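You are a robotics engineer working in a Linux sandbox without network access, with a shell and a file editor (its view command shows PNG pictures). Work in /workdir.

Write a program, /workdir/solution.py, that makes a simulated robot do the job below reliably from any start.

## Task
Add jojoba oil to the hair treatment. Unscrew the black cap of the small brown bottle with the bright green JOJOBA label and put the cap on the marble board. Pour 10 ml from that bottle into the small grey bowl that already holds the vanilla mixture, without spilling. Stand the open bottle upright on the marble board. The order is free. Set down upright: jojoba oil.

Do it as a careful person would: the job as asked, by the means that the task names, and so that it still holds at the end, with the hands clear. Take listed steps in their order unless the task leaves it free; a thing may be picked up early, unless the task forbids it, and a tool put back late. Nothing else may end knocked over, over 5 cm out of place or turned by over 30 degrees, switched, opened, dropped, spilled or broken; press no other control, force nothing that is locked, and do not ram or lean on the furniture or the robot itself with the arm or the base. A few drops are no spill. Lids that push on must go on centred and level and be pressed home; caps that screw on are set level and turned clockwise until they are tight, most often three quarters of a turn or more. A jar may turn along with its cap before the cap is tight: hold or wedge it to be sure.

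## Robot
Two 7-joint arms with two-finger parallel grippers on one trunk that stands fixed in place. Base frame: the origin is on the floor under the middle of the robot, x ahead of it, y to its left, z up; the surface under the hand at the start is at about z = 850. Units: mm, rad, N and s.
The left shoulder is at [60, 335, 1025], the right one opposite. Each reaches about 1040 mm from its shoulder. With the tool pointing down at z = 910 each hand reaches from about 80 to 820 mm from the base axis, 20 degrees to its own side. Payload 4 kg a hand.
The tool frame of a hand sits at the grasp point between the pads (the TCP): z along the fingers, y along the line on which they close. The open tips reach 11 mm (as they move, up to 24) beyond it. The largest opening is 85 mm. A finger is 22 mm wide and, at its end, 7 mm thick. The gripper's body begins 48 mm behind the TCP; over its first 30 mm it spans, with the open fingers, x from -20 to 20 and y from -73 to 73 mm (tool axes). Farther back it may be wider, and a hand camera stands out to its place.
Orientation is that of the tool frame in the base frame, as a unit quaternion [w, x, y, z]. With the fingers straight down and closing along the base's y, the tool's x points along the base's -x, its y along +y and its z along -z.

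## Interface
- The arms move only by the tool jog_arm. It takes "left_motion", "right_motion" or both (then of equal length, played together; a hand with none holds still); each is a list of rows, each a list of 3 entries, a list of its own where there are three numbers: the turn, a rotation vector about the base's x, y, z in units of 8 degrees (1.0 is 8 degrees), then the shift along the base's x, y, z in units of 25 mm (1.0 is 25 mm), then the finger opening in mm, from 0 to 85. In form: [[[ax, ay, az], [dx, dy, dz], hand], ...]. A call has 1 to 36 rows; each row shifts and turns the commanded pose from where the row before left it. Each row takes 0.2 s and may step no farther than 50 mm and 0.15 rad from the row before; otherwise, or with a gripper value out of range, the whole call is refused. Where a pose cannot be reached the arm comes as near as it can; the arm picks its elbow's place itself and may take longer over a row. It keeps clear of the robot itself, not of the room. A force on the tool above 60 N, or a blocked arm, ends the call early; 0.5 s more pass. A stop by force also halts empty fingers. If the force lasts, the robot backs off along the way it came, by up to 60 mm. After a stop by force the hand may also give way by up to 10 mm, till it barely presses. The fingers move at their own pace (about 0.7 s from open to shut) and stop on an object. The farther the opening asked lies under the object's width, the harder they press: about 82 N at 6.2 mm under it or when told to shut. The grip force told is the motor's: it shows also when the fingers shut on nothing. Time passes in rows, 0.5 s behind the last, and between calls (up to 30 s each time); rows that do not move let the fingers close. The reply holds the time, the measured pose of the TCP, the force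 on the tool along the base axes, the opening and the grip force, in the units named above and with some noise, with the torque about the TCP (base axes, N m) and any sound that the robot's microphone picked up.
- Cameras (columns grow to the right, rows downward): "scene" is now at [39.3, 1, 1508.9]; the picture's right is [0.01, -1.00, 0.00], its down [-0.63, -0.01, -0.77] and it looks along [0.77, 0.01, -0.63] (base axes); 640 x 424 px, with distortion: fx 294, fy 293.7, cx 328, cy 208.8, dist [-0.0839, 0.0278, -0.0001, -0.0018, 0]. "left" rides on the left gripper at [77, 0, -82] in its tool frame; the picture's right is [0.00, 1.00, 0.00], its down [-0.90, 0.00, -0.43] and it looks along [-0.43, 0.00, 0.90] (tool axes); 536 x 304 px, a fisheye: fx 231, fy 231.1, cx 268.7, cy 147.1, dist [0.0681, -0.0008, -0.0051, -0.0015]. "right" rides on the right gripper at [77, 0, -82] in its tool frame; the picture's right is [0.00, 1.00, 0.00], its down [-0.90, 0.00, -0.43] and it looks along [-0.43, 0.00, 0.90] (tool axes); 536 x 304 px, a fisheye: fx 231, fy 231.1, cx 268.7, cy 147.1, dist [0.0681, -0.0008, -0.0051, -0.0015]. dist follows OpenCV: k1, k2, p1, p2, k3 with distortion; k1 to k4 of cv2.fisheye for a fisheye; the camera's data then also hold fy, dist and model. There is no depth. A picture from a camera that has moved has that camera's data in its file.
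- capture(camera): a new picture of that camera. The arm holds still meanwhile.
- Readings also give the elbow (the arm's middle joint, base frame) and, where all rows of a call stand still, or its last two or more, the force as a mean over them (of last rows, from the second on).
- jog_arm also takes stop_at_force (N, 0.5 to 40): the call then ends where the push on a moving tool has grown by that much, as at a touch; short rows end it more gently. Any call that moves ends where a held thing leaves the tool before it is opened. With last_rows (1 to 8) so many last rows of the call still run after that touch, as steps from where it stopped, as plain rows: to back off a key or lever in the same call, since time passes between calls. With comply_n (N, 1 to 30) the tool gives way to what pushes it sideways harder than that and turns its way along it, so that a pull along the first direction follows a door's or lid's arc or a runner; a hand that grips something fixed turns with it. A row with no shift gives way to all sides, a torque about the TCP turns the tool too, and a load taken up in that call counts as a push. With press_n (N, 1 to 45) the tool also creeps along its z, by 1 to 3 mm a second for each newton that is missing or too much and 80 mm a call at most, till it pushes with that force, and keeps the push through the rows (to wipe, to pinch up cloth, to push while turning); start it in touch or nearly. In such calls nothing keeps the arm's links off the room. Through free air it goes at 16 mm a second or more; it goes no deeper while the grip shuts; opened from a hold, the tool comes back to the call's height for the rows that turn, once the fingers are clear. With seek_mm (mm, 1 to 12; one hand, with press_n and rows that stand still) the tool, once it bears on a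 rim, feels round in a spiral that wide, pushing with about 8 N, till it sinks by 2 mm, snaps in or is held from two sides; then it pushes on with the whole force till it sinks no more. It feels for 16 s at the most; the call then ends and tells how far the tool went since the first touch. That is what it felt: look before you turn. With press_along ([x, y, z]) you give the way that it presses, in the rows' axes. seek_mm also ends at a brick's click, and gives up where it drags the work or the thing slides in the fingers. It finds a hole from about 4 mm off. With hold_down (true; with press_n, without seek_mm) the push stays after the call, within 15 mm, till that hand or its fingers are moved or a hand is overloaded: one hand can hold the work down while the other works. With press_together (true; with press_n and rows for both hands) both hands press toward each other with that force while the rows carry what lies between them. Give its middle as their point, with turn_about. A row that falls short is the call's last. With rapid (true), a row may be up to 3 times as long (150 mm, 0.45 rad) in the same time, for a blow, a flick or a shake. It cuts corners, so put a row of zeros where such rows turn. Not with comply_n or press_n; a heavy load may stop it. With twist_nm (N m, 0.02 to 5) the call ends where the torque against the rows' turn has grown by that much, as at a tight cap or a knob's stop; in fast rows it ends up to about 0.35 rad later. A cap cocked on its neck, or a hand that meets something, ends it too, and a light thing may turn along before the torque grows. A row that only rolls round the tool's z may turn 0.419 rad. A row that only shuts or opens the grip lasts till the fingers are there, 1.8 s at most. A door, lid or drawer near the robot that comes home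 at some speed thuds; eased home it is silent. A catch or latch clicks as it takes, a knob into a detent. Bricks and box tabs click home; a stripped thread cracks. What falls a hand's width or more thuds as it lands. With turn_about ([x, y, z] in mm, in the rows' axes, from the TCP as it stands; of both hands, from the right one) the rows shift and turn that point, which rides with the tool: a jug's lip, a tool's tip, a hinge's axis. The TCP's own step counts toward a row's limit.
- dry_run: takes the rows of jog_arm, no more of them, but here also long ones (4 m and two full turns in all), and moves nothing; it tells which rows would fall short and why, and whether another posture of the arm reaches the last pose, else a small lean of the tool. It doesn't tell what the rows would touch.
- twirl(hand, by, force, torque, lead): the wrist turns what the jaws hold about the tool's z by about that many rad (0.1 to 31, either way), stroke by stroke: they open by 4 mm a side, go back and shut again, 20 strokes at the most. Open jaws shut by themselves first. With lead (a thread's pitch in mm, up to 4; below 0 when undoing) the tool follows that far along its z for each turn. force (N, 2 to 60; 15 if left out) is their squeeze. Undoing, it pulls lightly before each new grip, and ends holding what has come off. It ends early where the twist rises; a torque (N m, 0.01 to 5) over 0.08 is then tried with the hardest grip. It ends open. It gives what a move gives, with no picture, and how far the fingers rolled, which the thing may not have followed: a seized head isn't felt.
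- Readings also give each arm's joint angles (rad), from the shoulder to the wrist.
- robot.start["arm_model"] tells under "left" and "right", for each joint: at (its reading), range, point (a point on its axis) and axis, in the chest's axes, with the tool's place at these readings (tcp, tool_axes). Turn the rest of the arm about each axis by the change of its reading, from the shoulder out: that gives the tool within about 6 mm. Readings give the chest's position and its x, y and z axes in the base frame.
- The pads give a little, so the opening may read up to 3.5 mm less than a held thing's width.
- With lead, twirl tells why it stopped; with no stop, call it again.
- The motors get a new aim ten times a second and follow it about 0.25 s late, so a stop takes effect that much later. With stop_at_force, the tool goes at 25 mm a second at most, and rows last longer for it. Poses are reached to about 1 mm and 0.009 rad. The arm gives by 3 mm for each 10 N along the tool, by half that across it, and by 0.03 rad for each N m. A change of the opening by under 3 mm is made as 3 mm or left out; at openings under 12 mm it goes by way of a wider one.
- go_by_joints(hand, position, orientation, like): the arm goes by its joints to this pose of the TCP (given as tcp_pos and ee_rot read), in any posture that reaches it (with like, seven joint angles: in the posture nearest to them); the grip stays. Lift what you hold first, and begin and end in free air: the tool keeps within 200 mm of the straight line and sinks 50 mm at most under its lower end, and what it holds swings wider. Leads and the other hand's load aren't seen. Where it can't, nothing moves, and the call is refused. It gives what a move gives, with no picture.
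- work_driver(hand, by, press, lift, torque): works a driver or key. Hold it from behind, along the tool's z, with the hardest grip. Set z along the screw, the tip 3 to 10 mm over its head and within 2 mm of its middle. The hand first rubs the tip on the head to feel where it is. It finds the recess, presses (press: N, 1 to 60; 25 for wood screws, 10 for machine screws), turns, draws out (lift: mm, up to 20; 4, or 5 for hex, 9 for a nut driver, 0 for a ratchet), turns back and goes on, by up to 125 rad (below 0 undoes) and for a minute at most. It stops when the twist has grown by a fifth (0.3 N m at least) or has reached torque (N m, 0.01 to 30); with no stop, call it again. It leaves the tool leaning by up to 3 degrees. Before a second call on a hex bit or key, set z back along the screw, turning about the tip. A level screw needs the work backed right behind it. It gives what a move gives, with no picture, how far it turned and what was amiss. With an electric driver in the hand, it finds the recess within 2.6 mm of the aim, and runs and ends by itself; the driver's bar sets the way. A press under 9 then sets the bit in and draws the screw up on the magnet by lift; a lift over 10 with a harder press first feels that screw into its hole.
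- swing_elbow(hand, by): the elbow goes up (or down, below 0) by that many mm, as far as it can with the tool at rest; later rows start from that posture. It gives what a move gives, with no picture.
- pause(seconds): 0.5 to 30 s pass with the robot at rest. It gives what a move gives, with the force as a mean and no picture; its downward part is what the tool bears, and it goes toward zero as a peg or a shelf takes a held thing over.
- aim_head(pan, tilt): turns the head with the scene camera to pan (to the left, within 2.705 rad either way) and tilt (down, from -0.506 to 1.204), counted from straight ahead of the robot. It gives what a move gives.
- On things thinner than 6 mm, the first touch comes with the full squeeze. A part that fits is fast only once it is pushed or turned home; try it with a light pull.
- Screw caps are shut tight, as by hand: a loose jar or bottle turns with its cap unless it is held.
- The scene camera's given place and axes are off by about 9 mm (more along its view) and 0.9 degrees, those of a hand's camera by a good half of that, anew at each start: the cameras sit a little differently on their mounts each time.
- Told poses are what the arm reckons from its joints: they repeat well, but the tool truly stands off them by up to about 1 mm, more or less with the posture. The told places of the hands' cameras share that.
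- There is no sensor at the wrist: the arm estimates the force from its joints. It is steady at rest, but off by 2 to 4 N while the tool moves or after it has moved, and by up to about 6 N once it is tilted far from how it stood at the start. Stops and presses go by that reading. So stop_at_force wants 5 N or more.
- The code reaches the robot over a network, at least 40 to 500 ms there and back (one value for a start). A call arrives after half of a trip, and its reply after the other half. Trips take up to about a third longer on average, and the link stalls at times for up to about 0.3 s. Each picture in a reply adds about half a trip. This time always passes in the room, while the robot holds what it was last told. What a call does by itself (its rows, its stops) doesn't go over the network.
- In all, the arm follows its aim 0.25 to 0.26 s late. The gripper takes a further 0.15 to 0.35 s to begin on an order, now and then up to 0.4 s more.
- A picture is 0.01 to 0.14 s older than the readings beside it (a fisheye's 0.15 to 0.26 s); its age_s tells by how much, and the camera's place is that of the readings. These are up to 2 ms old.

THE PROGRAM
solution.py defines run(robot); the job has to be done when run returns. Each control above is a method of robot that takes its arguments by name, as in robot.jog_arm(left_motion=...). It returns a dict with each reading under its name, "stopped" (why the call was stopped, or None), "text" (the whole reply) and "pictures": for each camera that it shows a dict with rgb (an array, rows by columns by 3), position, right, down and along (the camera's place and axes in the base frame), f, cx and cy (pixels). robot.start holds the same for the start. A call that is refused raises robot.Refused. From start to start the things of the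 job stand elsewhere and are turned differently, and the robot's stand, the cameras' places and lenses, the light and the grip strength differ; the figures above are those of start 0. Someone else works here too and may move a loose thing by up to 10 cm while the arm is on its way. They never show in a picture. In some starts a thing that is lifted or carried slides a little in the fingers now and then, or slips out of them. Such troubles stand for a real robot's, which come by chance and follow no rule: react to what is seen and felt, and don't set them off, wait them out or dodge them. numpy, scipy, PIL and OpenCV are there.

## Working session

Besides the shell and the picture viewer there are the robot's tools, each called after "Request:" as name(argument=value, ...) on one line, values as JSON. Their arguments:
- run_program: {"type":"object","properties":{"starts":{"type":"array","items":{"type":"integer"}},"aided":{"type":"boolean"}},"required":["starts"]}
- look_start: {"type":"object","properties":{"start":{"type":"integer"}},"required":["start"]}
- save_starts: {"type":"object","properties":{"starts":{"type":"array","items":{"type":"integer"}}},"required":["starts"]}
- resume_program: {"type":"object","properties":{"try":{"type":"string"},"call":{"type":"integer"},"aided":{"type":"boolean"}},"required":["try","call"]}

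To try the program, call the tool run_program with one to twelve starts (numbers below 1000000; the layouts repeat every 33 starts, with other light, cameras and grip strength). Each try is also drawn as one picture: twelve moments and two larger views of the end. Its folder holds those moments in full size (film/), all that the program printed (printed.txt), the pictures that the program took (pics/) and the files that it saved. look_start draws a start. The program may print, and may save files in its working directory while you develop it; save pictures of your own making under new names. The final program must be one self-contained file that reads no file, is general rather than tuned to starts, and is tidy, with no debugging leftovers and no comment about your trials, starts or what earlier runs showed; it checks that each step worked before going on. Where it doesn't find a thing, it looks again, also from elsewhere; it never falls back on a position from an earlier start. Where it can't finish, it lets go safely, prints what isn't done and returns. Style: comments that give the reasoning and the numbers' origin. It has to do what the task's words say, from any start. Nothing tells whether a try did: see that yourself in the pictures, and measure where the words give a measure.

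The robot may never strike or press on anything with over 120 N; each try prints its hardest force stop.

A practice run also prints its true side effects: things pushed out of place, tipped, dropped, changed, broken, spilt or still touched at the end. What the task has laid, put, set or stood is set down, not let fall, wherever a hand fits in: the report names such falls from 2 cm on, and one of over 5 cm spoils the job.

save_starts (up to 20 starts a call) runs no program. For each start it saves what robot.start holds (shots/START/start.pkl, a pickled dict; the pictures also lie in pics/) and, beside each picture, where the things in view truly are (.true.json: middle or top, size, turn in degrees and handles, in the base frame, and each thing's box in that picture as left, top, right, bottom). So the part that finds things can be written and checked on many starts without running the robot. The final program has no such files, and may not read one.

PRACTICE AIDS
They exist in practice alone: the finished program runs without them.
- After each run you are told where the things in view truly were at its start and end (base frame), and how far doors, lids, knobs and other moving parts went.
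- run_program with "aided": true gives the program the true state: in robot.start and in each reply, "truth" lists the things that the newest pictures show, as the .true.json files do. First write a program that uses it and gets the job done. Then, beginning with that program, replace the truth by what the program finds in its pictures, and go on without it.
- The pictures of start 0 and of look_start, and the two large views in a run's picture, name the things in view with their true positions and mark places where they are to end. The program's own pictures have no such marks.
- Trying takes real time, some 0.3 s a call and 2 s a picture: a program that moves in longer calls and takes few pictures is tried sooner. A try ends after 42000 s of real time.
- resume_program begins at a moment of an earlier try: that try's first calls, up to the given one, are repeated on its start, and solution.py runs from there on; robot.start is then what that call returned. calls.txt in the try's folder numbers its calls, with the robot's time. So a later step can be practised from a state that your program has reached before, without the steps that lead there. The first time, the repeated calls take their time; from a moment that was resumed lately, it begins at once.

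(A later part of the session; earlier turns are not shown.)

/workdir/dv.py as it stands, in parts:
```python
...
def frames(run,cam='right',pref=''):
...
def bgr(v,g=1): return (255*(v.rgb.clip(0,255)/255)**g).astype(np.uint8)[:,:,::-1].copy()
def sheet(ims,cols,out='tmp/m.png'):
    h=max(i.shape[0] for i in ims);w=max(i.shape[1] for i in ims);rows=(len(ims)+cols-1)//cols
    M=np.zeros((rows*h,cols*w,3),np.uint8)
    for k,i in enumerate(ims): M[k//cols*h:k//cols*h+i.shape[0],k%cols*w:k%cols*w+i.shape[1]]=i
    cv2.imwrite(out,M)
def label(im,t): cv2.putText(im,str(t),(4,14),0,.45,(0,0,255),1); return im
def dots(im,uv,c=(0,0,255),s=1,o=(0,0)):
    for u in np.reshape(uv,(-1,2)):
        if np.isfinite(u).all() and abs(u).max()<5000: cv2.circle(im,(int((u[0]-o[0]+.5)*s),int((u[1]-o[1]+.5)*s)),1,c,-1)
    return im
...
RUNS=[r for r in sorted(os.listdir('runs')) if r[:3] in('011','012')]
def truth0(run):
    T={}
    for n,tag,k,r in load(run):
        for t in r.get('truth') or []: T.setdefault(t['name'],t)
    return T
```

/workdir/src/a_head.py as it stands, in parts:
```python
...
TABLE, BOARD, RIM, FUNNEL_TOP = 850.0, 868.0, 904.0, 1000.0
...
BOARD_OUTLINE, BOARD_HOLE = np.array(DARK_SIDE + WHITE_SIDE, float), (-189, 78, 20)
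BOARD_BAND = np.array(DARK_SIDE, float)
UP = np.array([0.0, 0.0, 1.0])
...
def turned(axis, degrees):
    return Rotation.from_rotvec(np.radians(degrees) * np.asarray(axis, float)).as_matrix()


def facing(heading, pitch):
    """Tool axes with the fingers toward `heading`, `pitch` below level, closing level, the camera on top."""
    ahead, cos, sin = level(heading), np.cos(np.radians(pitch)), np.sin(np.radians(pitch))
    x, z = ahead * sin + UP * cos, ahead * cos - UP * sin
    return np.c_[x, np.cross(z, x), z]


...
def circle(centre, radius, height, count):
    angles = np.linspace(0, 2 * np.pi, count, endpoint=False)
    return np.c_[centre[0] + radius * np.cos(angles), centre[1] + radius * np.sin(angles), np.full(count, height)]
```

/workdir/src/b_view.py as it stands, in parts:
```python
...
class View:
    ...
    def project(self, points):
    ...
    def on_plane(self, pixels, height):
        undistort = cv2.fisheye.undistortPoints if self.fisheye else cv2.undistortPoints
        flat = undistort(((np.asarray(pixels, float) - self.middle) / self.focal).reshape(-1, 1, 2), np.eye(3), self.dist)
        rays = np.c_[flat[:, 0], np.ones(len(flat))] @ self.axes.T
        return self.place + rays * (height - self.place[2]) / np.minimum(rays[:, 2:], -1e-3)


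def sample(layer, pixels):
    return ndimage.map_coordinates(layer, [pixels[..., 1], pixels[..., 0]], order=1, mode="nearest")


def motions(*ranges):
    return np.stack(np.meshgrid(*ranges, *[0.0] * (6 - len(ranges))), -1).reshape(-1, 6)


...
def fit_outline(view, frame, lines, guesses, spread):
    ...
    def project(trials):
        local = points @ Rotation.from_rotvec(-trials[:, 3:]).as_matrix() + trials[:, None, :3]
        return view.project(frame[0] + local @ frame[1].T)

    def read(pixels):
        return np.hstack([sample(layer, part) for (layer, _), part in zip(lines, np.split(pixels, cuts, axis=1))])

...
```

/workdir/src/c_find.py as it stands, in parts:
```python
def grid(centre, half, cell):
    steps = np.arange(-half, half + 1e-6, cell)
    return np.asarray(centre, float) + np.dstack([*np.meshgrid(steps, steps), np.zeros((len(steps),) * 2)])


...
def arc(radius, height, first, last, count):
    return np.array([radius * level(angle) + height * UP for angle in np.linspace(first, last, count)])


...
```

```bash
cd /workdir; cat >> src/c_find.py <<'E'

LEVELS = np.array([(0, 20.9, 876.5), (2.2, 22.9, 878.0), (5.5, 24.9, 879.8), (8.3, 26.7, 881.1), (11.1, 27.9, 882.3),
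                   (14.4, 29.0, 883.6), (19, 30.0, 885.3)])


def fit_rim(view, bowl, reach):
    steps = np.linspace(-reach, reach, 21)
    motion, share = fit_outline(view, (np.r_[bowl, 903.0], np.eye(3)), [(view.grey, arc(35.1, 0, 0, -354, 60))],
                                motions(steps, steps), np.array([20, 20, 0.5, 1e-4, 1e-4, 1e-4]))
    return bowl + motion[:2], share, motion[2]


def puddle(view, bowl):
    volumes = np.arange(0, 19, 0.1)
    radii, heights = [np.interp(volumes, LEVELS[:, 0], LEVELS[:, k]) for k in (1, 2)]
    inner, outer = [view.project([circle(bowl, r + off, z, 72) for r, z in zip(radii, heights)]) for off in (-1, 1)]
    seen = np.linalg.norm(view.on_plane(outer[-1], 903)[:, :2] - bowl, axis=1) < 33
    contrast = (sample(view.yellow, inner) - sample(view.yellow, outer))[:, seen].mean(1)
    return volumes[contrast.argmax()], contrast.max(), seen.sum()
E
cat > t26.py <<'E'
from dv import *
exec(open('src/c_find.py').read())
np.set_printoptions(linewidth=220,suppress=True,precision=1)
for run in RUNS:
    F=[v for v in frames(run,'right','pour') if v.i>45 and 25<v.last['right_gripper_width']<40]; R=[]
    b0=np.array(truth0(run)['small mixing bowl']['centre'][:2],float)
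    for v in F:
        tilt=np.degrees(np.arccos((v.tool[1]@facing(0,20).T)[2,2]))
        if tilt<40: continue
        b,q,dz=fit_rim(v,b0,6); vol,c,n=puddle(v,b)
        px=v.project(np.vstack([circle(b,r,878,24) for r in(4,8,12,16)])); rgb=np.array([sample(v.rgb[...,i],px) for i in range(3)])
        R.append((tilt,q,np.linalg.norm(b-b0),dz,vol,c,n,np.median(rgb[2]/(rgb[:2].mean(0)+1))))
    if not R: continue
    R=np.array(R); print(run[9:],'q',R[:,1].min().round(2),'err',R[:,2].max().round(1),'dz',R[-2,3].round(1),'n',R[-2,6],'c',R[-2,5].round(),'|',' '.join(f"{r[0]:.0f}:{r[4]:.1f}({r[7]*100:.0f})" for r in R[[0,1]+list(range(-10,0))] ) if 0 else ' '.join(f"{r[0]:.0f}:{r[4]:.1f}({r[7]*100:.0f})" for r in R[[0,3,*range(-10,0)]]))
E
python t26.py
```

```text
1 q 0.0 err 5.2 dz 1.8 n 44.0 c 9.0 | nan:7.7(90) 55:3.4(78) 79:5.1(83) 80:4.6(80) 82:0.0(26) 83:0.6(27) 85:4.4(35) 86:6.2(25) 88:9.0(25) 89:10.9(27) 91:11.9(22) 55:9.9(17)
14 q 0.25 err 6.3 dz 0.8 n 57.0 c 27.0 | nan:18.9(99) 60:3.6(78) 79:4.1(79) 80:0.2(21) 82:1.1(19) 84:2.3(37) 85:3.1(25) 87:6.9(18) 88:8.6(29) 90:9.9(25) 55:10.6(15) nan:18.9(76)
0 q 0.42 err 5.4 dz 0.3 n 44.0 c 15.0 | nan:3.7(98) 65:3.6(87) 79:4.0(81) 81:3.8(80) 82:0.5(19) 83:2.3(26) 85:4.6(32) 86:5.9(32) 88:4.0(23) 90:6.9(25) 91:7.4(27) 55:10.7(22)
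10 q 0.35 err 2.9 dz 2.4 n 42.0 c 12.0 | nan:17.6(79) 65:3.9(80) 78:4.2(81) 79:4.2(80) 81:0.5(25) 82:1.7(29) 84:2.9(31) 85:4.8(36) 86:6.4(32) 88:7.8(22) 90:9.6(24) 55:9.9(22)
12 q 0.32 err 1.7 dz 0.7 n 58.0 c 37.0 | 45:3.4(78) 70:3.6(78) 79:3.8(78) 80:0.0(25) 81:0.9(26) 83:2.0(26) 85:2.6(27) 86:5.6(31) 88:7.9(27) 89:9.6(27) 55:9.5(19) nan:16.3(76)
2 q 0.3 err 8.2 dz 2.0 n 55.0 c 10.0 | nan:4.1(96) 65:3.9(79) 79:4.7(80) 81:0.9(30) 82:2.0(29) 84:2.9(41) 85:3.4(22) 87:7.3(23) 88:8.7(24) 90:9.5(26) 55:10.4(19) nan:10.7(74)
3 q 0.55 err 17.1 dz 0.5 n 43.0 c 24.0 | nan:15.5(96) 65:3.8(77) 79:4.0(78) 81:4.2(79) 82:0.7(19) 84:3.0(21) 85:3.6(31) 86:6.7(22) 88:8.0(25) 90:10.2(26) 91:11.2(23) 55:10.7(45)
4 q 0.12 err 6.0 dz 1.0 n 44.0 c 8.0 | nan:12.7(96) 60:1.6(81) 77:4.3(86) 79:4.5(85) 81:0.0(27) 82:1.3(29) 83:2.0(39) 85:1.0(39) 86:8.3(20) 88:9.8(30) 89:8.4(27) 55:9.8(20)
5 q 0.57 err 4.9 dz 2.2 n 45.0 c 9.0 | nan:2.7(96) 65:3.9(79) 79:4.1(79) 81:4.2(79) 82:0.7(35) 84:2.1(41) 85:3.4(18) 87:6.3(28) 88:8.3(32) 90:7.8(25) 91:10.9(22) 55:10.7(21)
6 q 0.37 err 11.6 dz 0.3 n 57.0 c 21.0 | nan:10.4(100) 65:3.7(83) 80:4.0(81) 82:0.7(29) 83:2.1(44) 85:4.4(39) 86:5.9(34) 88:7.4(28) 89:7.9(29) 91:10.7(25) 55:10.5(66) nan:18.9(73)
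7 q 0.27 err 11.2 dz 0.5 n 43.0 c 23.0 | nan:6.1(97) 60:3.8(78) 78:4.0(78) 79:4.1(79) 80:0.6(19) 82:1.5(23) 84:2.9(16) 85:3.3(16) 87:7.0(16) 88:8.7(16) 89:9.9(22) 55:10.2(14)
8 q 0.25 err 4.0 dz 1.7 n 61.0 c 20.0 | nan:18.9(77) 65:3.9(78) 81:4.1(78) 82:1.1(25) 83:3.0(20) 85:3.6(30) 86:7.1(19) 88:8.7(23) 90:9.9(24) 91:11.5(23) 55:11.8(17) nan:1.4(68)/workdir/t26.py:8: RuntimeWarning: invalid value encountered in arccos
  tilt=np.degrees(np.arccos((v.tool[1]@facing(0,20).T)[2,2]))
```

```bash
cd /workdir; cat > t27.py <<'E'
from dv import *
import sys
exec(open('src/c_find.py').read())
ims=[]
for run in ('012_start0','012_start2','012_start4','012_start5','012_start6','011_start1'):
    F=[v for v in frames(run,'right','pour') if v.i>45 and 25<v.last['right_gripper_width']<40]
    b0=np.array(truth0(run)['small mixing bowl']['centre'][:2],float)
    for v in F[-7:-1]:
        b,q,dz=fit_rim(v,b0,6); vol,c,n=puddle(v,b); u=(v.project(np.r_[b,895])-100).astype(int).clip(0,(335,104))
        im=cv2.resize(bgr(v,.8)[u[1]:u[1]+200,u[0]:u[0]+200],None,fx=1.6,fy=1.6)
        dots(im,v.project(circle(b,35.1,903+dz,40)),(255,0,0),1.6,u); dots(im,v.project(circle(b,np.interp(vol,LEVELS[:,0],LEVELS[:,1]),np.interp(vol,LEVELS[:,0],LEVELS[:,2]),30)),(255,0,255),1.6,u)
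        ims.append(label(im,f'{run[9:]} {v.i} q{q:.2f} v{vol:.1f} {(b-b0).round(1)} {dz:.1f}'))
sheet(ims,6)
E
python t27.py
```

```text
(no output)
```

View /workdir/tmp/m.png

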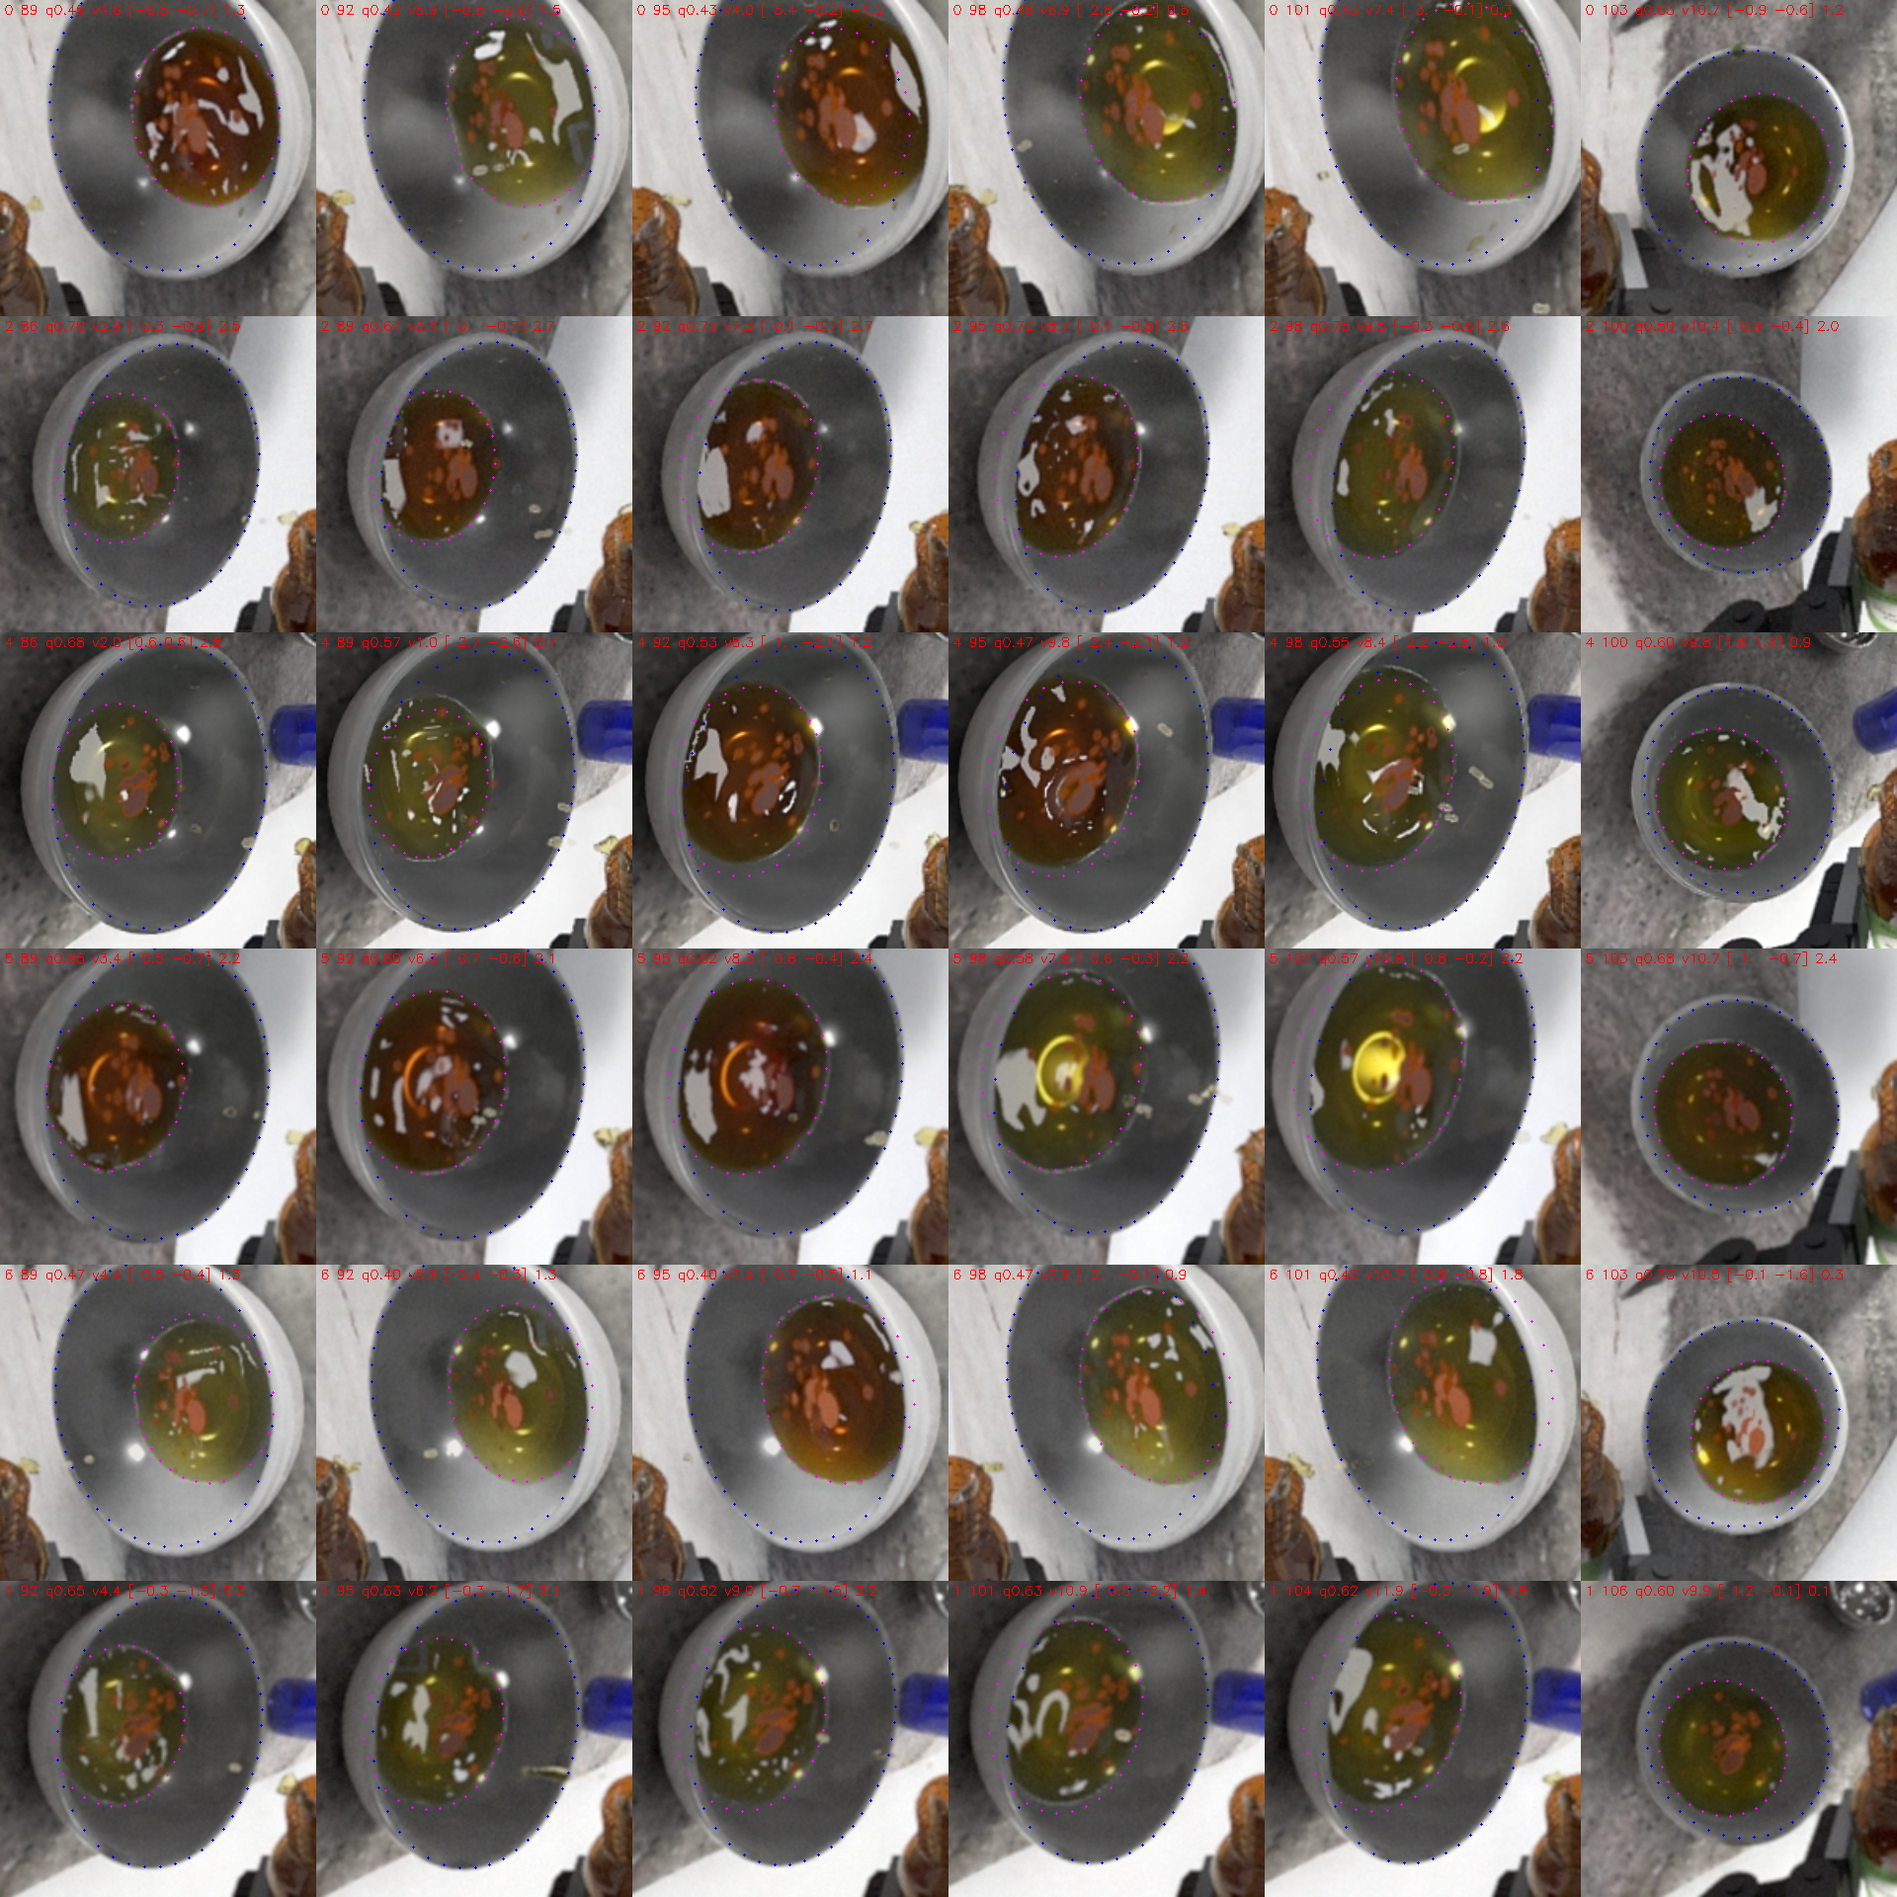

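```bash
cd /workdir; cat > t28.py <<'E'
from dv import *
exec(open('src/c_find.py').read())
ims=[]
for run in RUNS[:]:
    T=truth0(run); B=T['marble board']; R=turned(UP,B['yaw']); c=np.r_[B['centre'][:2],BOARD]
    if run in('012_start0','012_start10','012_start4'):
        print([(n,((np.array(t['centre'])-c)@R).round().tolist(),t['size'],round(t['yaw']-B['yaw'])%360) for n,t in T.items() if np.linalg.norm((np.array(t['centre'])-c)[:2])<240 and n not in('marble board','funnel') and 'bottle' not in n])
    if run[9:] not in('1','0','10','13','4','7'): continue
    v=frames(run,'right','survey')[1]
    P=c+grid((0,0,0),260,2)[45:-45]@R.T; px=v.project(P); L=sample(v.light,px).astype(np.float32)
    k=cv2.getStructuringElement(cv2.MORPH_ELLIPSE,(11,11))
    dark=cv2.morphologyEx(L,cv2.MORPH_BLACKHAT,k); light=cv2.morphologyEx(L,cv2.MORPH_TOPHAT,k)
    im=cv2.remap(bgr(v),*px.astype(np.float32).transpose(2,0,1),cv2.INTER_LINEAR)
    hat=np.dstack([dark*0,light*600,dark*600]).clip(0,255).astype(np.uint8)
    m=im.copy(); m[np.maximum(dark,light)>.2]=(0,0,255)
    ims+=[cv2.resize(x,None,fx=2,fy=2) for x in(im,hat,m)]
sheet(ims,3)
E
python t28.py
```

```text
[('small mixing bowl', [4.0, -53.0, 18.0], [75.0, 73.0, 36.0], 0), ('tablespoon measure', [105.0, -0.0, 3.0], [117.0, 41.0, 21.0], 116)]
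[('small mixing bowl', [4.0, -53.0, 18.0], [75.0, 73.0, 36.0], 0), ('tablespoon measure', [105.0, 2.0, 3.0], [117.0, 41.0, 21.0], 117)]Traceback (most recent call last):
  File "/workdir/t28.py", line 7, in <module>
    print([(n,((np.array(t['centre'])-c)@R).round().tolist(),t['size'],round(t['yaw']-B['yaw'])%360) for n,t in T.items() if np.linalg.norm((np.array(t['centre'])-c)[:2])<240 and n not in('marble board','funnel') and 'bottle' not in n])
                                                             ~^^^^^^^^
KeyError: 'size'
```

View /workdir/tmp/m.png

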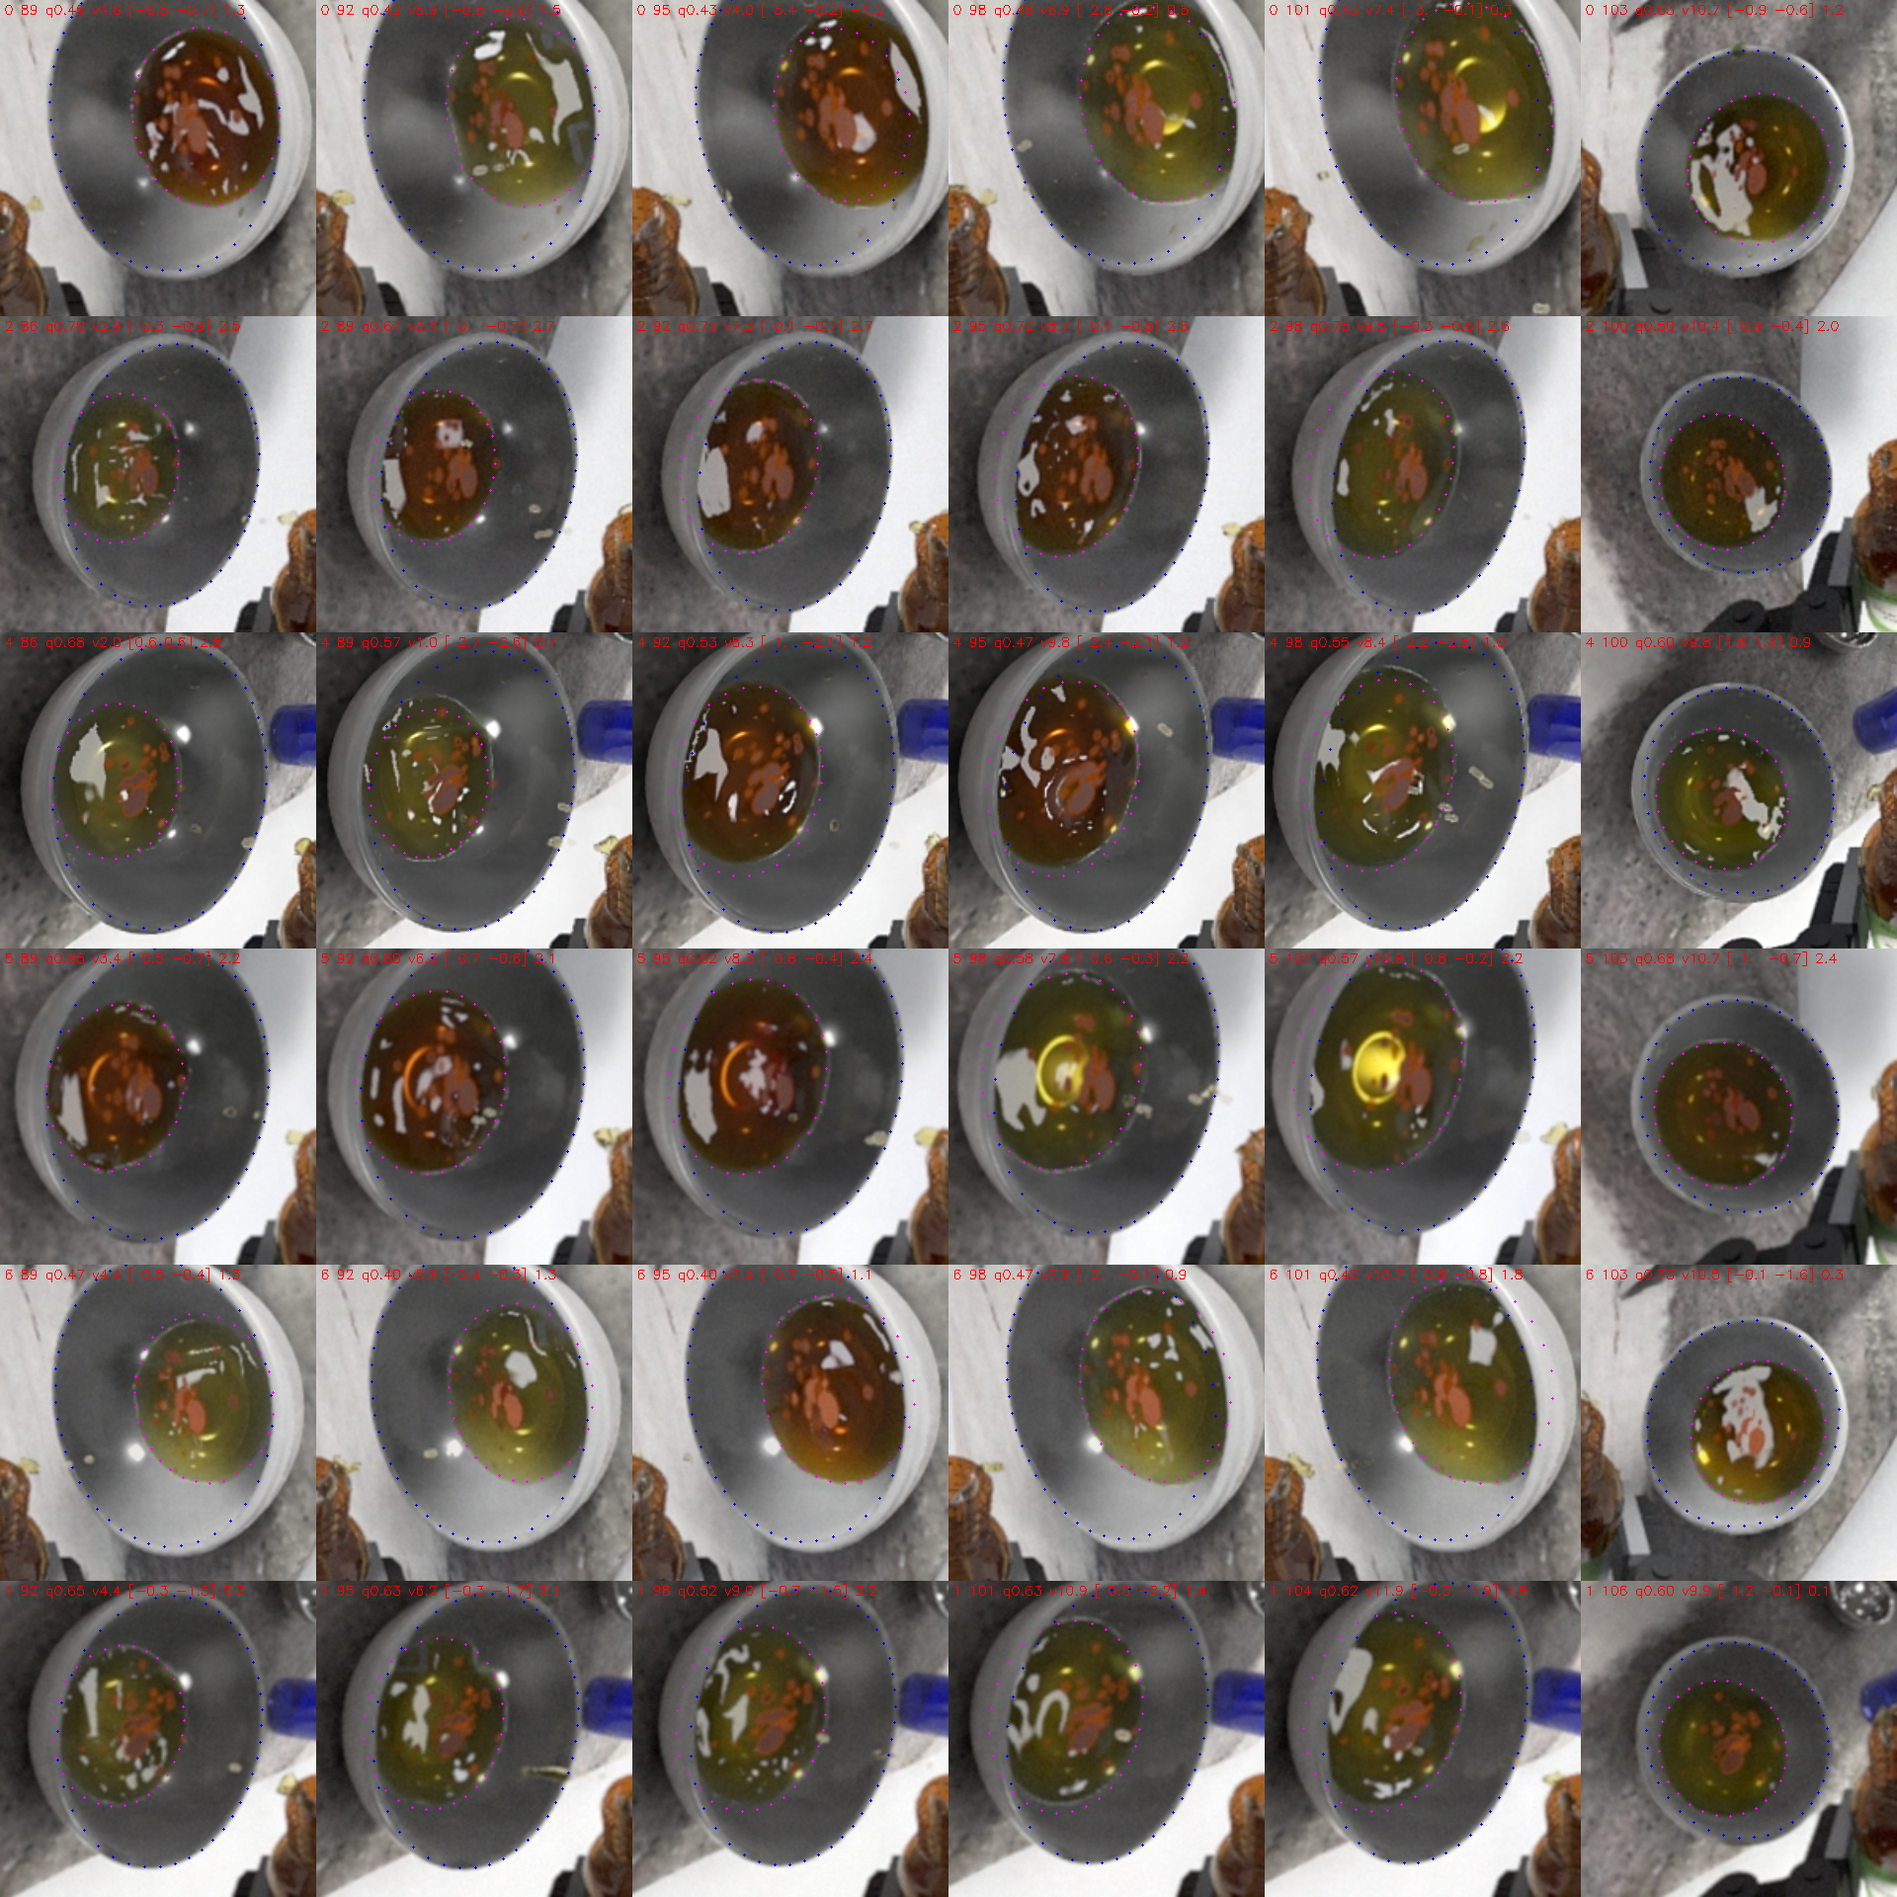

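```bash
cd /workdir; sed -i "/if run in('012_start0'/,+1d" t28.py; python t28.py && echo ok
```

```text
ok
```

View /workdir/tmp/m.png

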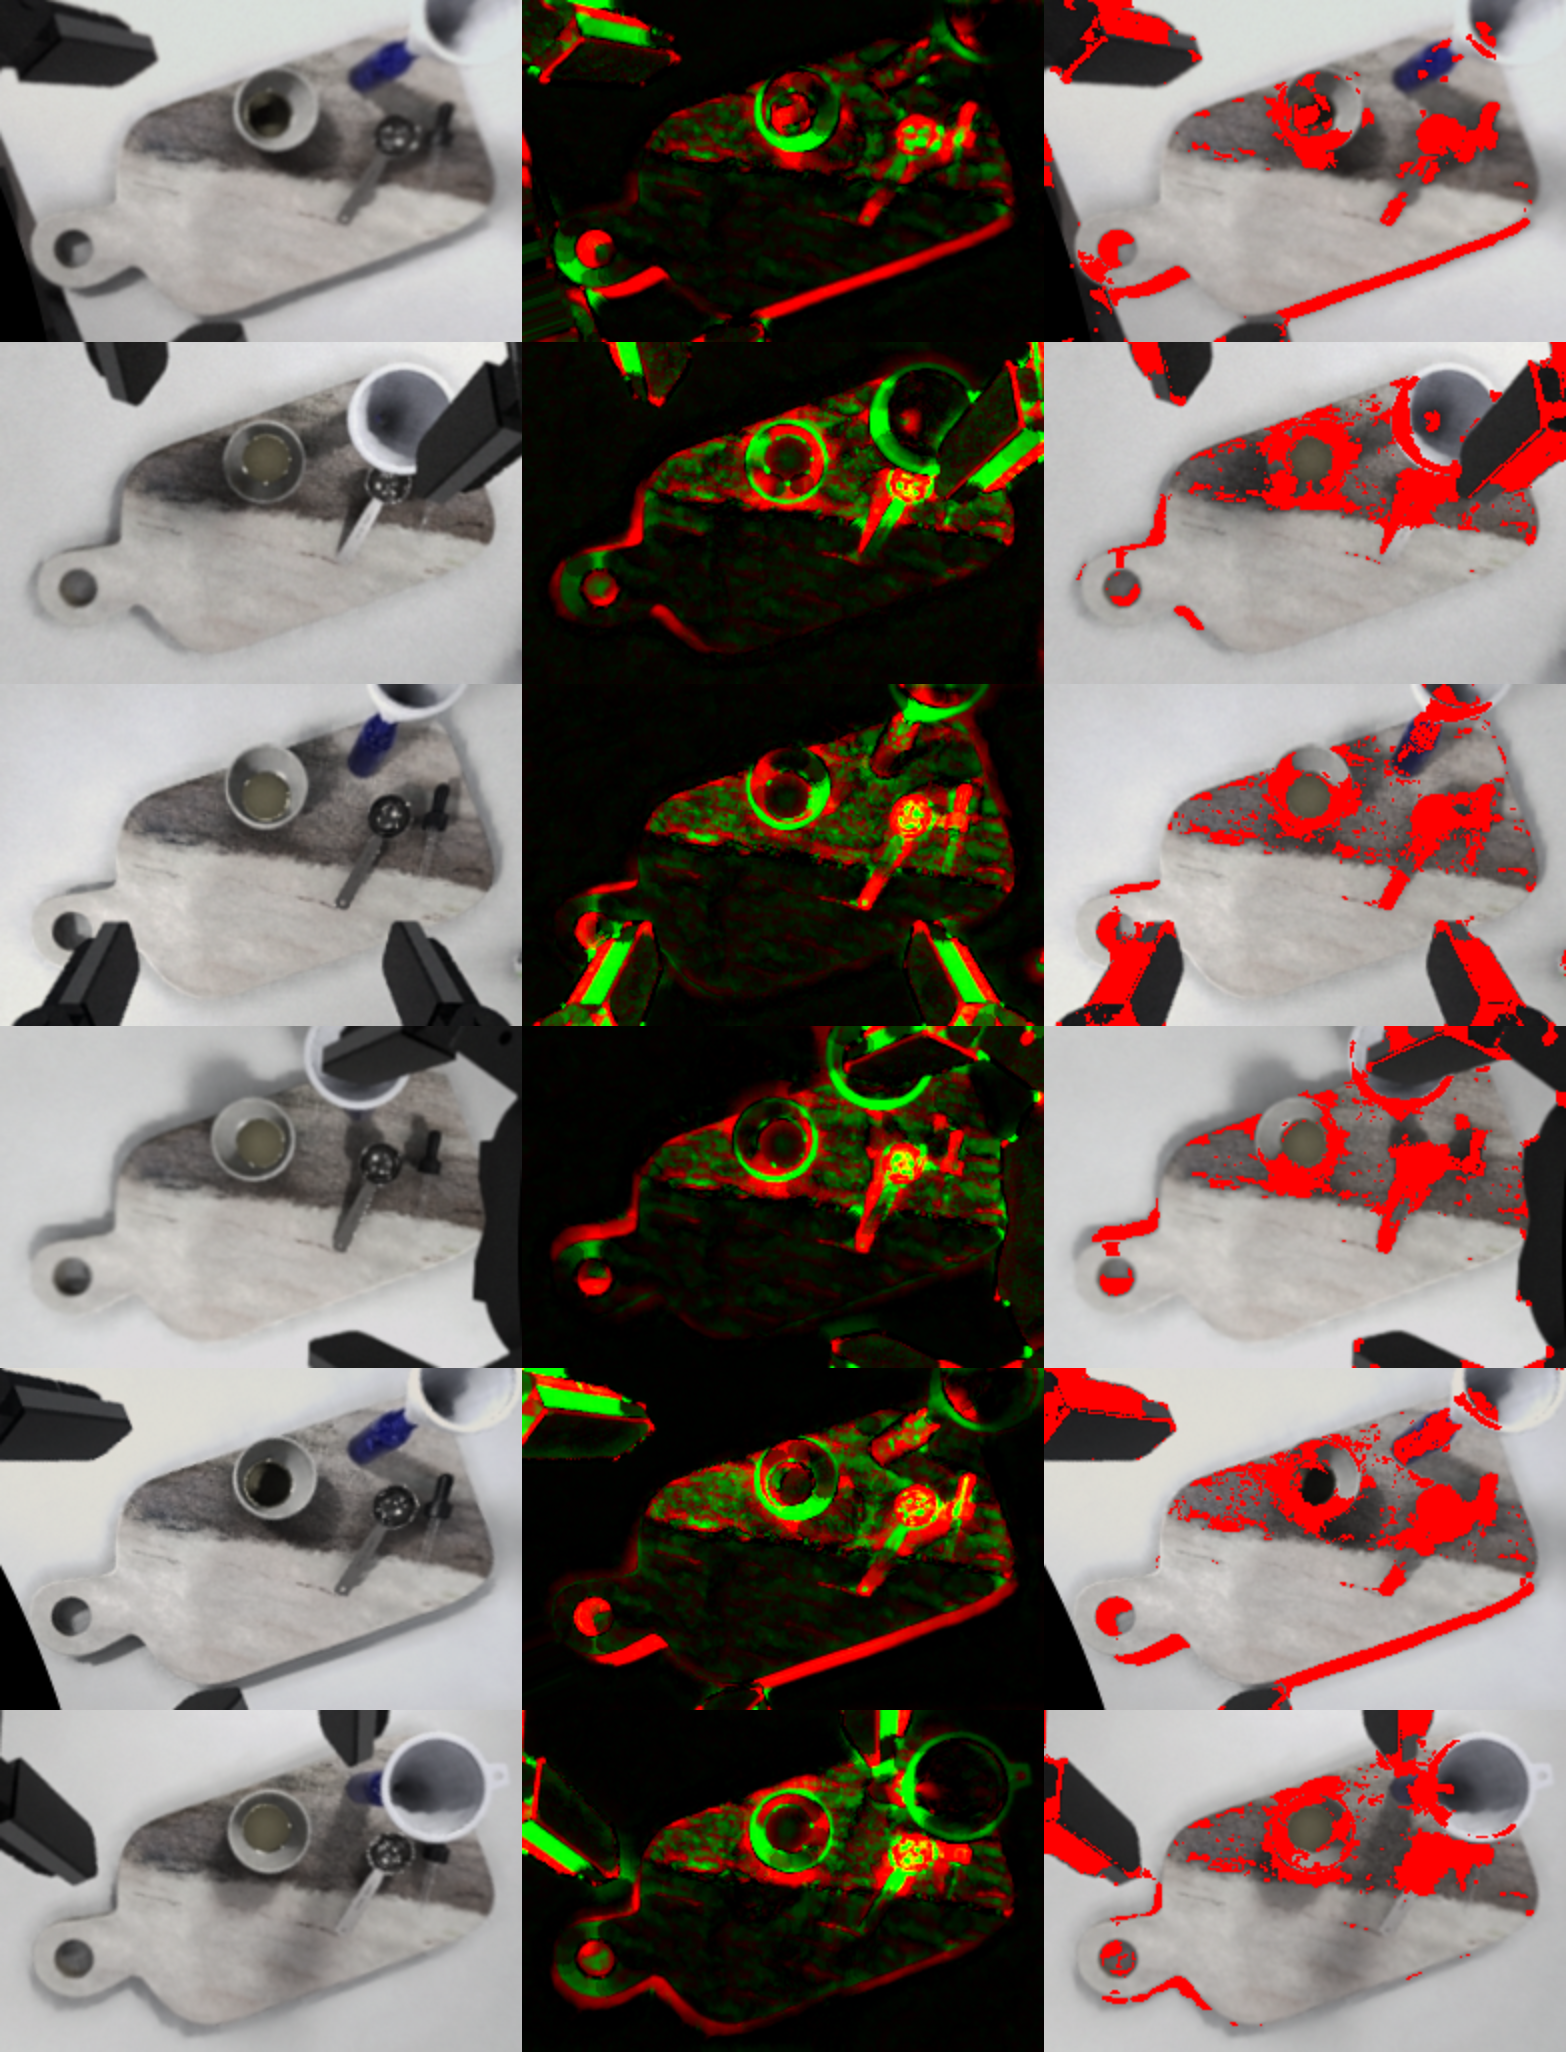

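```bash
cd /workdir; cat > t28.py <<'E'
from dv import *
exec(open('src/c_find.py').read())
ims=[]
for run in RUNS[:]:
    T=truth0(run); B=T['marble board']; R=turned(UP,B['yaw']); c=np.r_[B['centre'][:2],BOARD]
    v=frames(run,'right','survey')[1]
    P=c+grid((0,0,0),260,2)[45:-45]@R.T; px=v.project(P); L=ndimage.gaussian_filter(sample(v.light,px),1)
    reg=lambda poly:cv2.fillPoly(np.zeros(L.shape,np.uint8),[((poly+(260,170))/2).round().astype(np.int32)],1)>0
    busy=ndimage.gaussian_filter(ndimage.grey_closing(L,11)-ndimage.grey_opening(L,11),1)
    inner=ndimage.distance_transform_edt(reg(BOARD_OUTLINE))*2>12; dk=ndimage.distance_transform_edt(~reg(BOARD_BAND))*2<10
    im=cv2.remap(bgr(v),*px.astype(np.float32).transpose(2,0,1),cv2.INTER_LINEAR)
    for thr,col in((np.where(dk,.3,.1),(0,200,0)),(np.where(dk,.42,.14),(0,0,255))): m=(busy>thr)&inner; im[m]=im[m]//2+np.array(col)//2
    ims+=[label(cv2.resize(im,None,fx=1.5,fy=1.5),run[9:])]
sheet(ims,4)
E
python t28.py && echo ok
```

```text
ok
```

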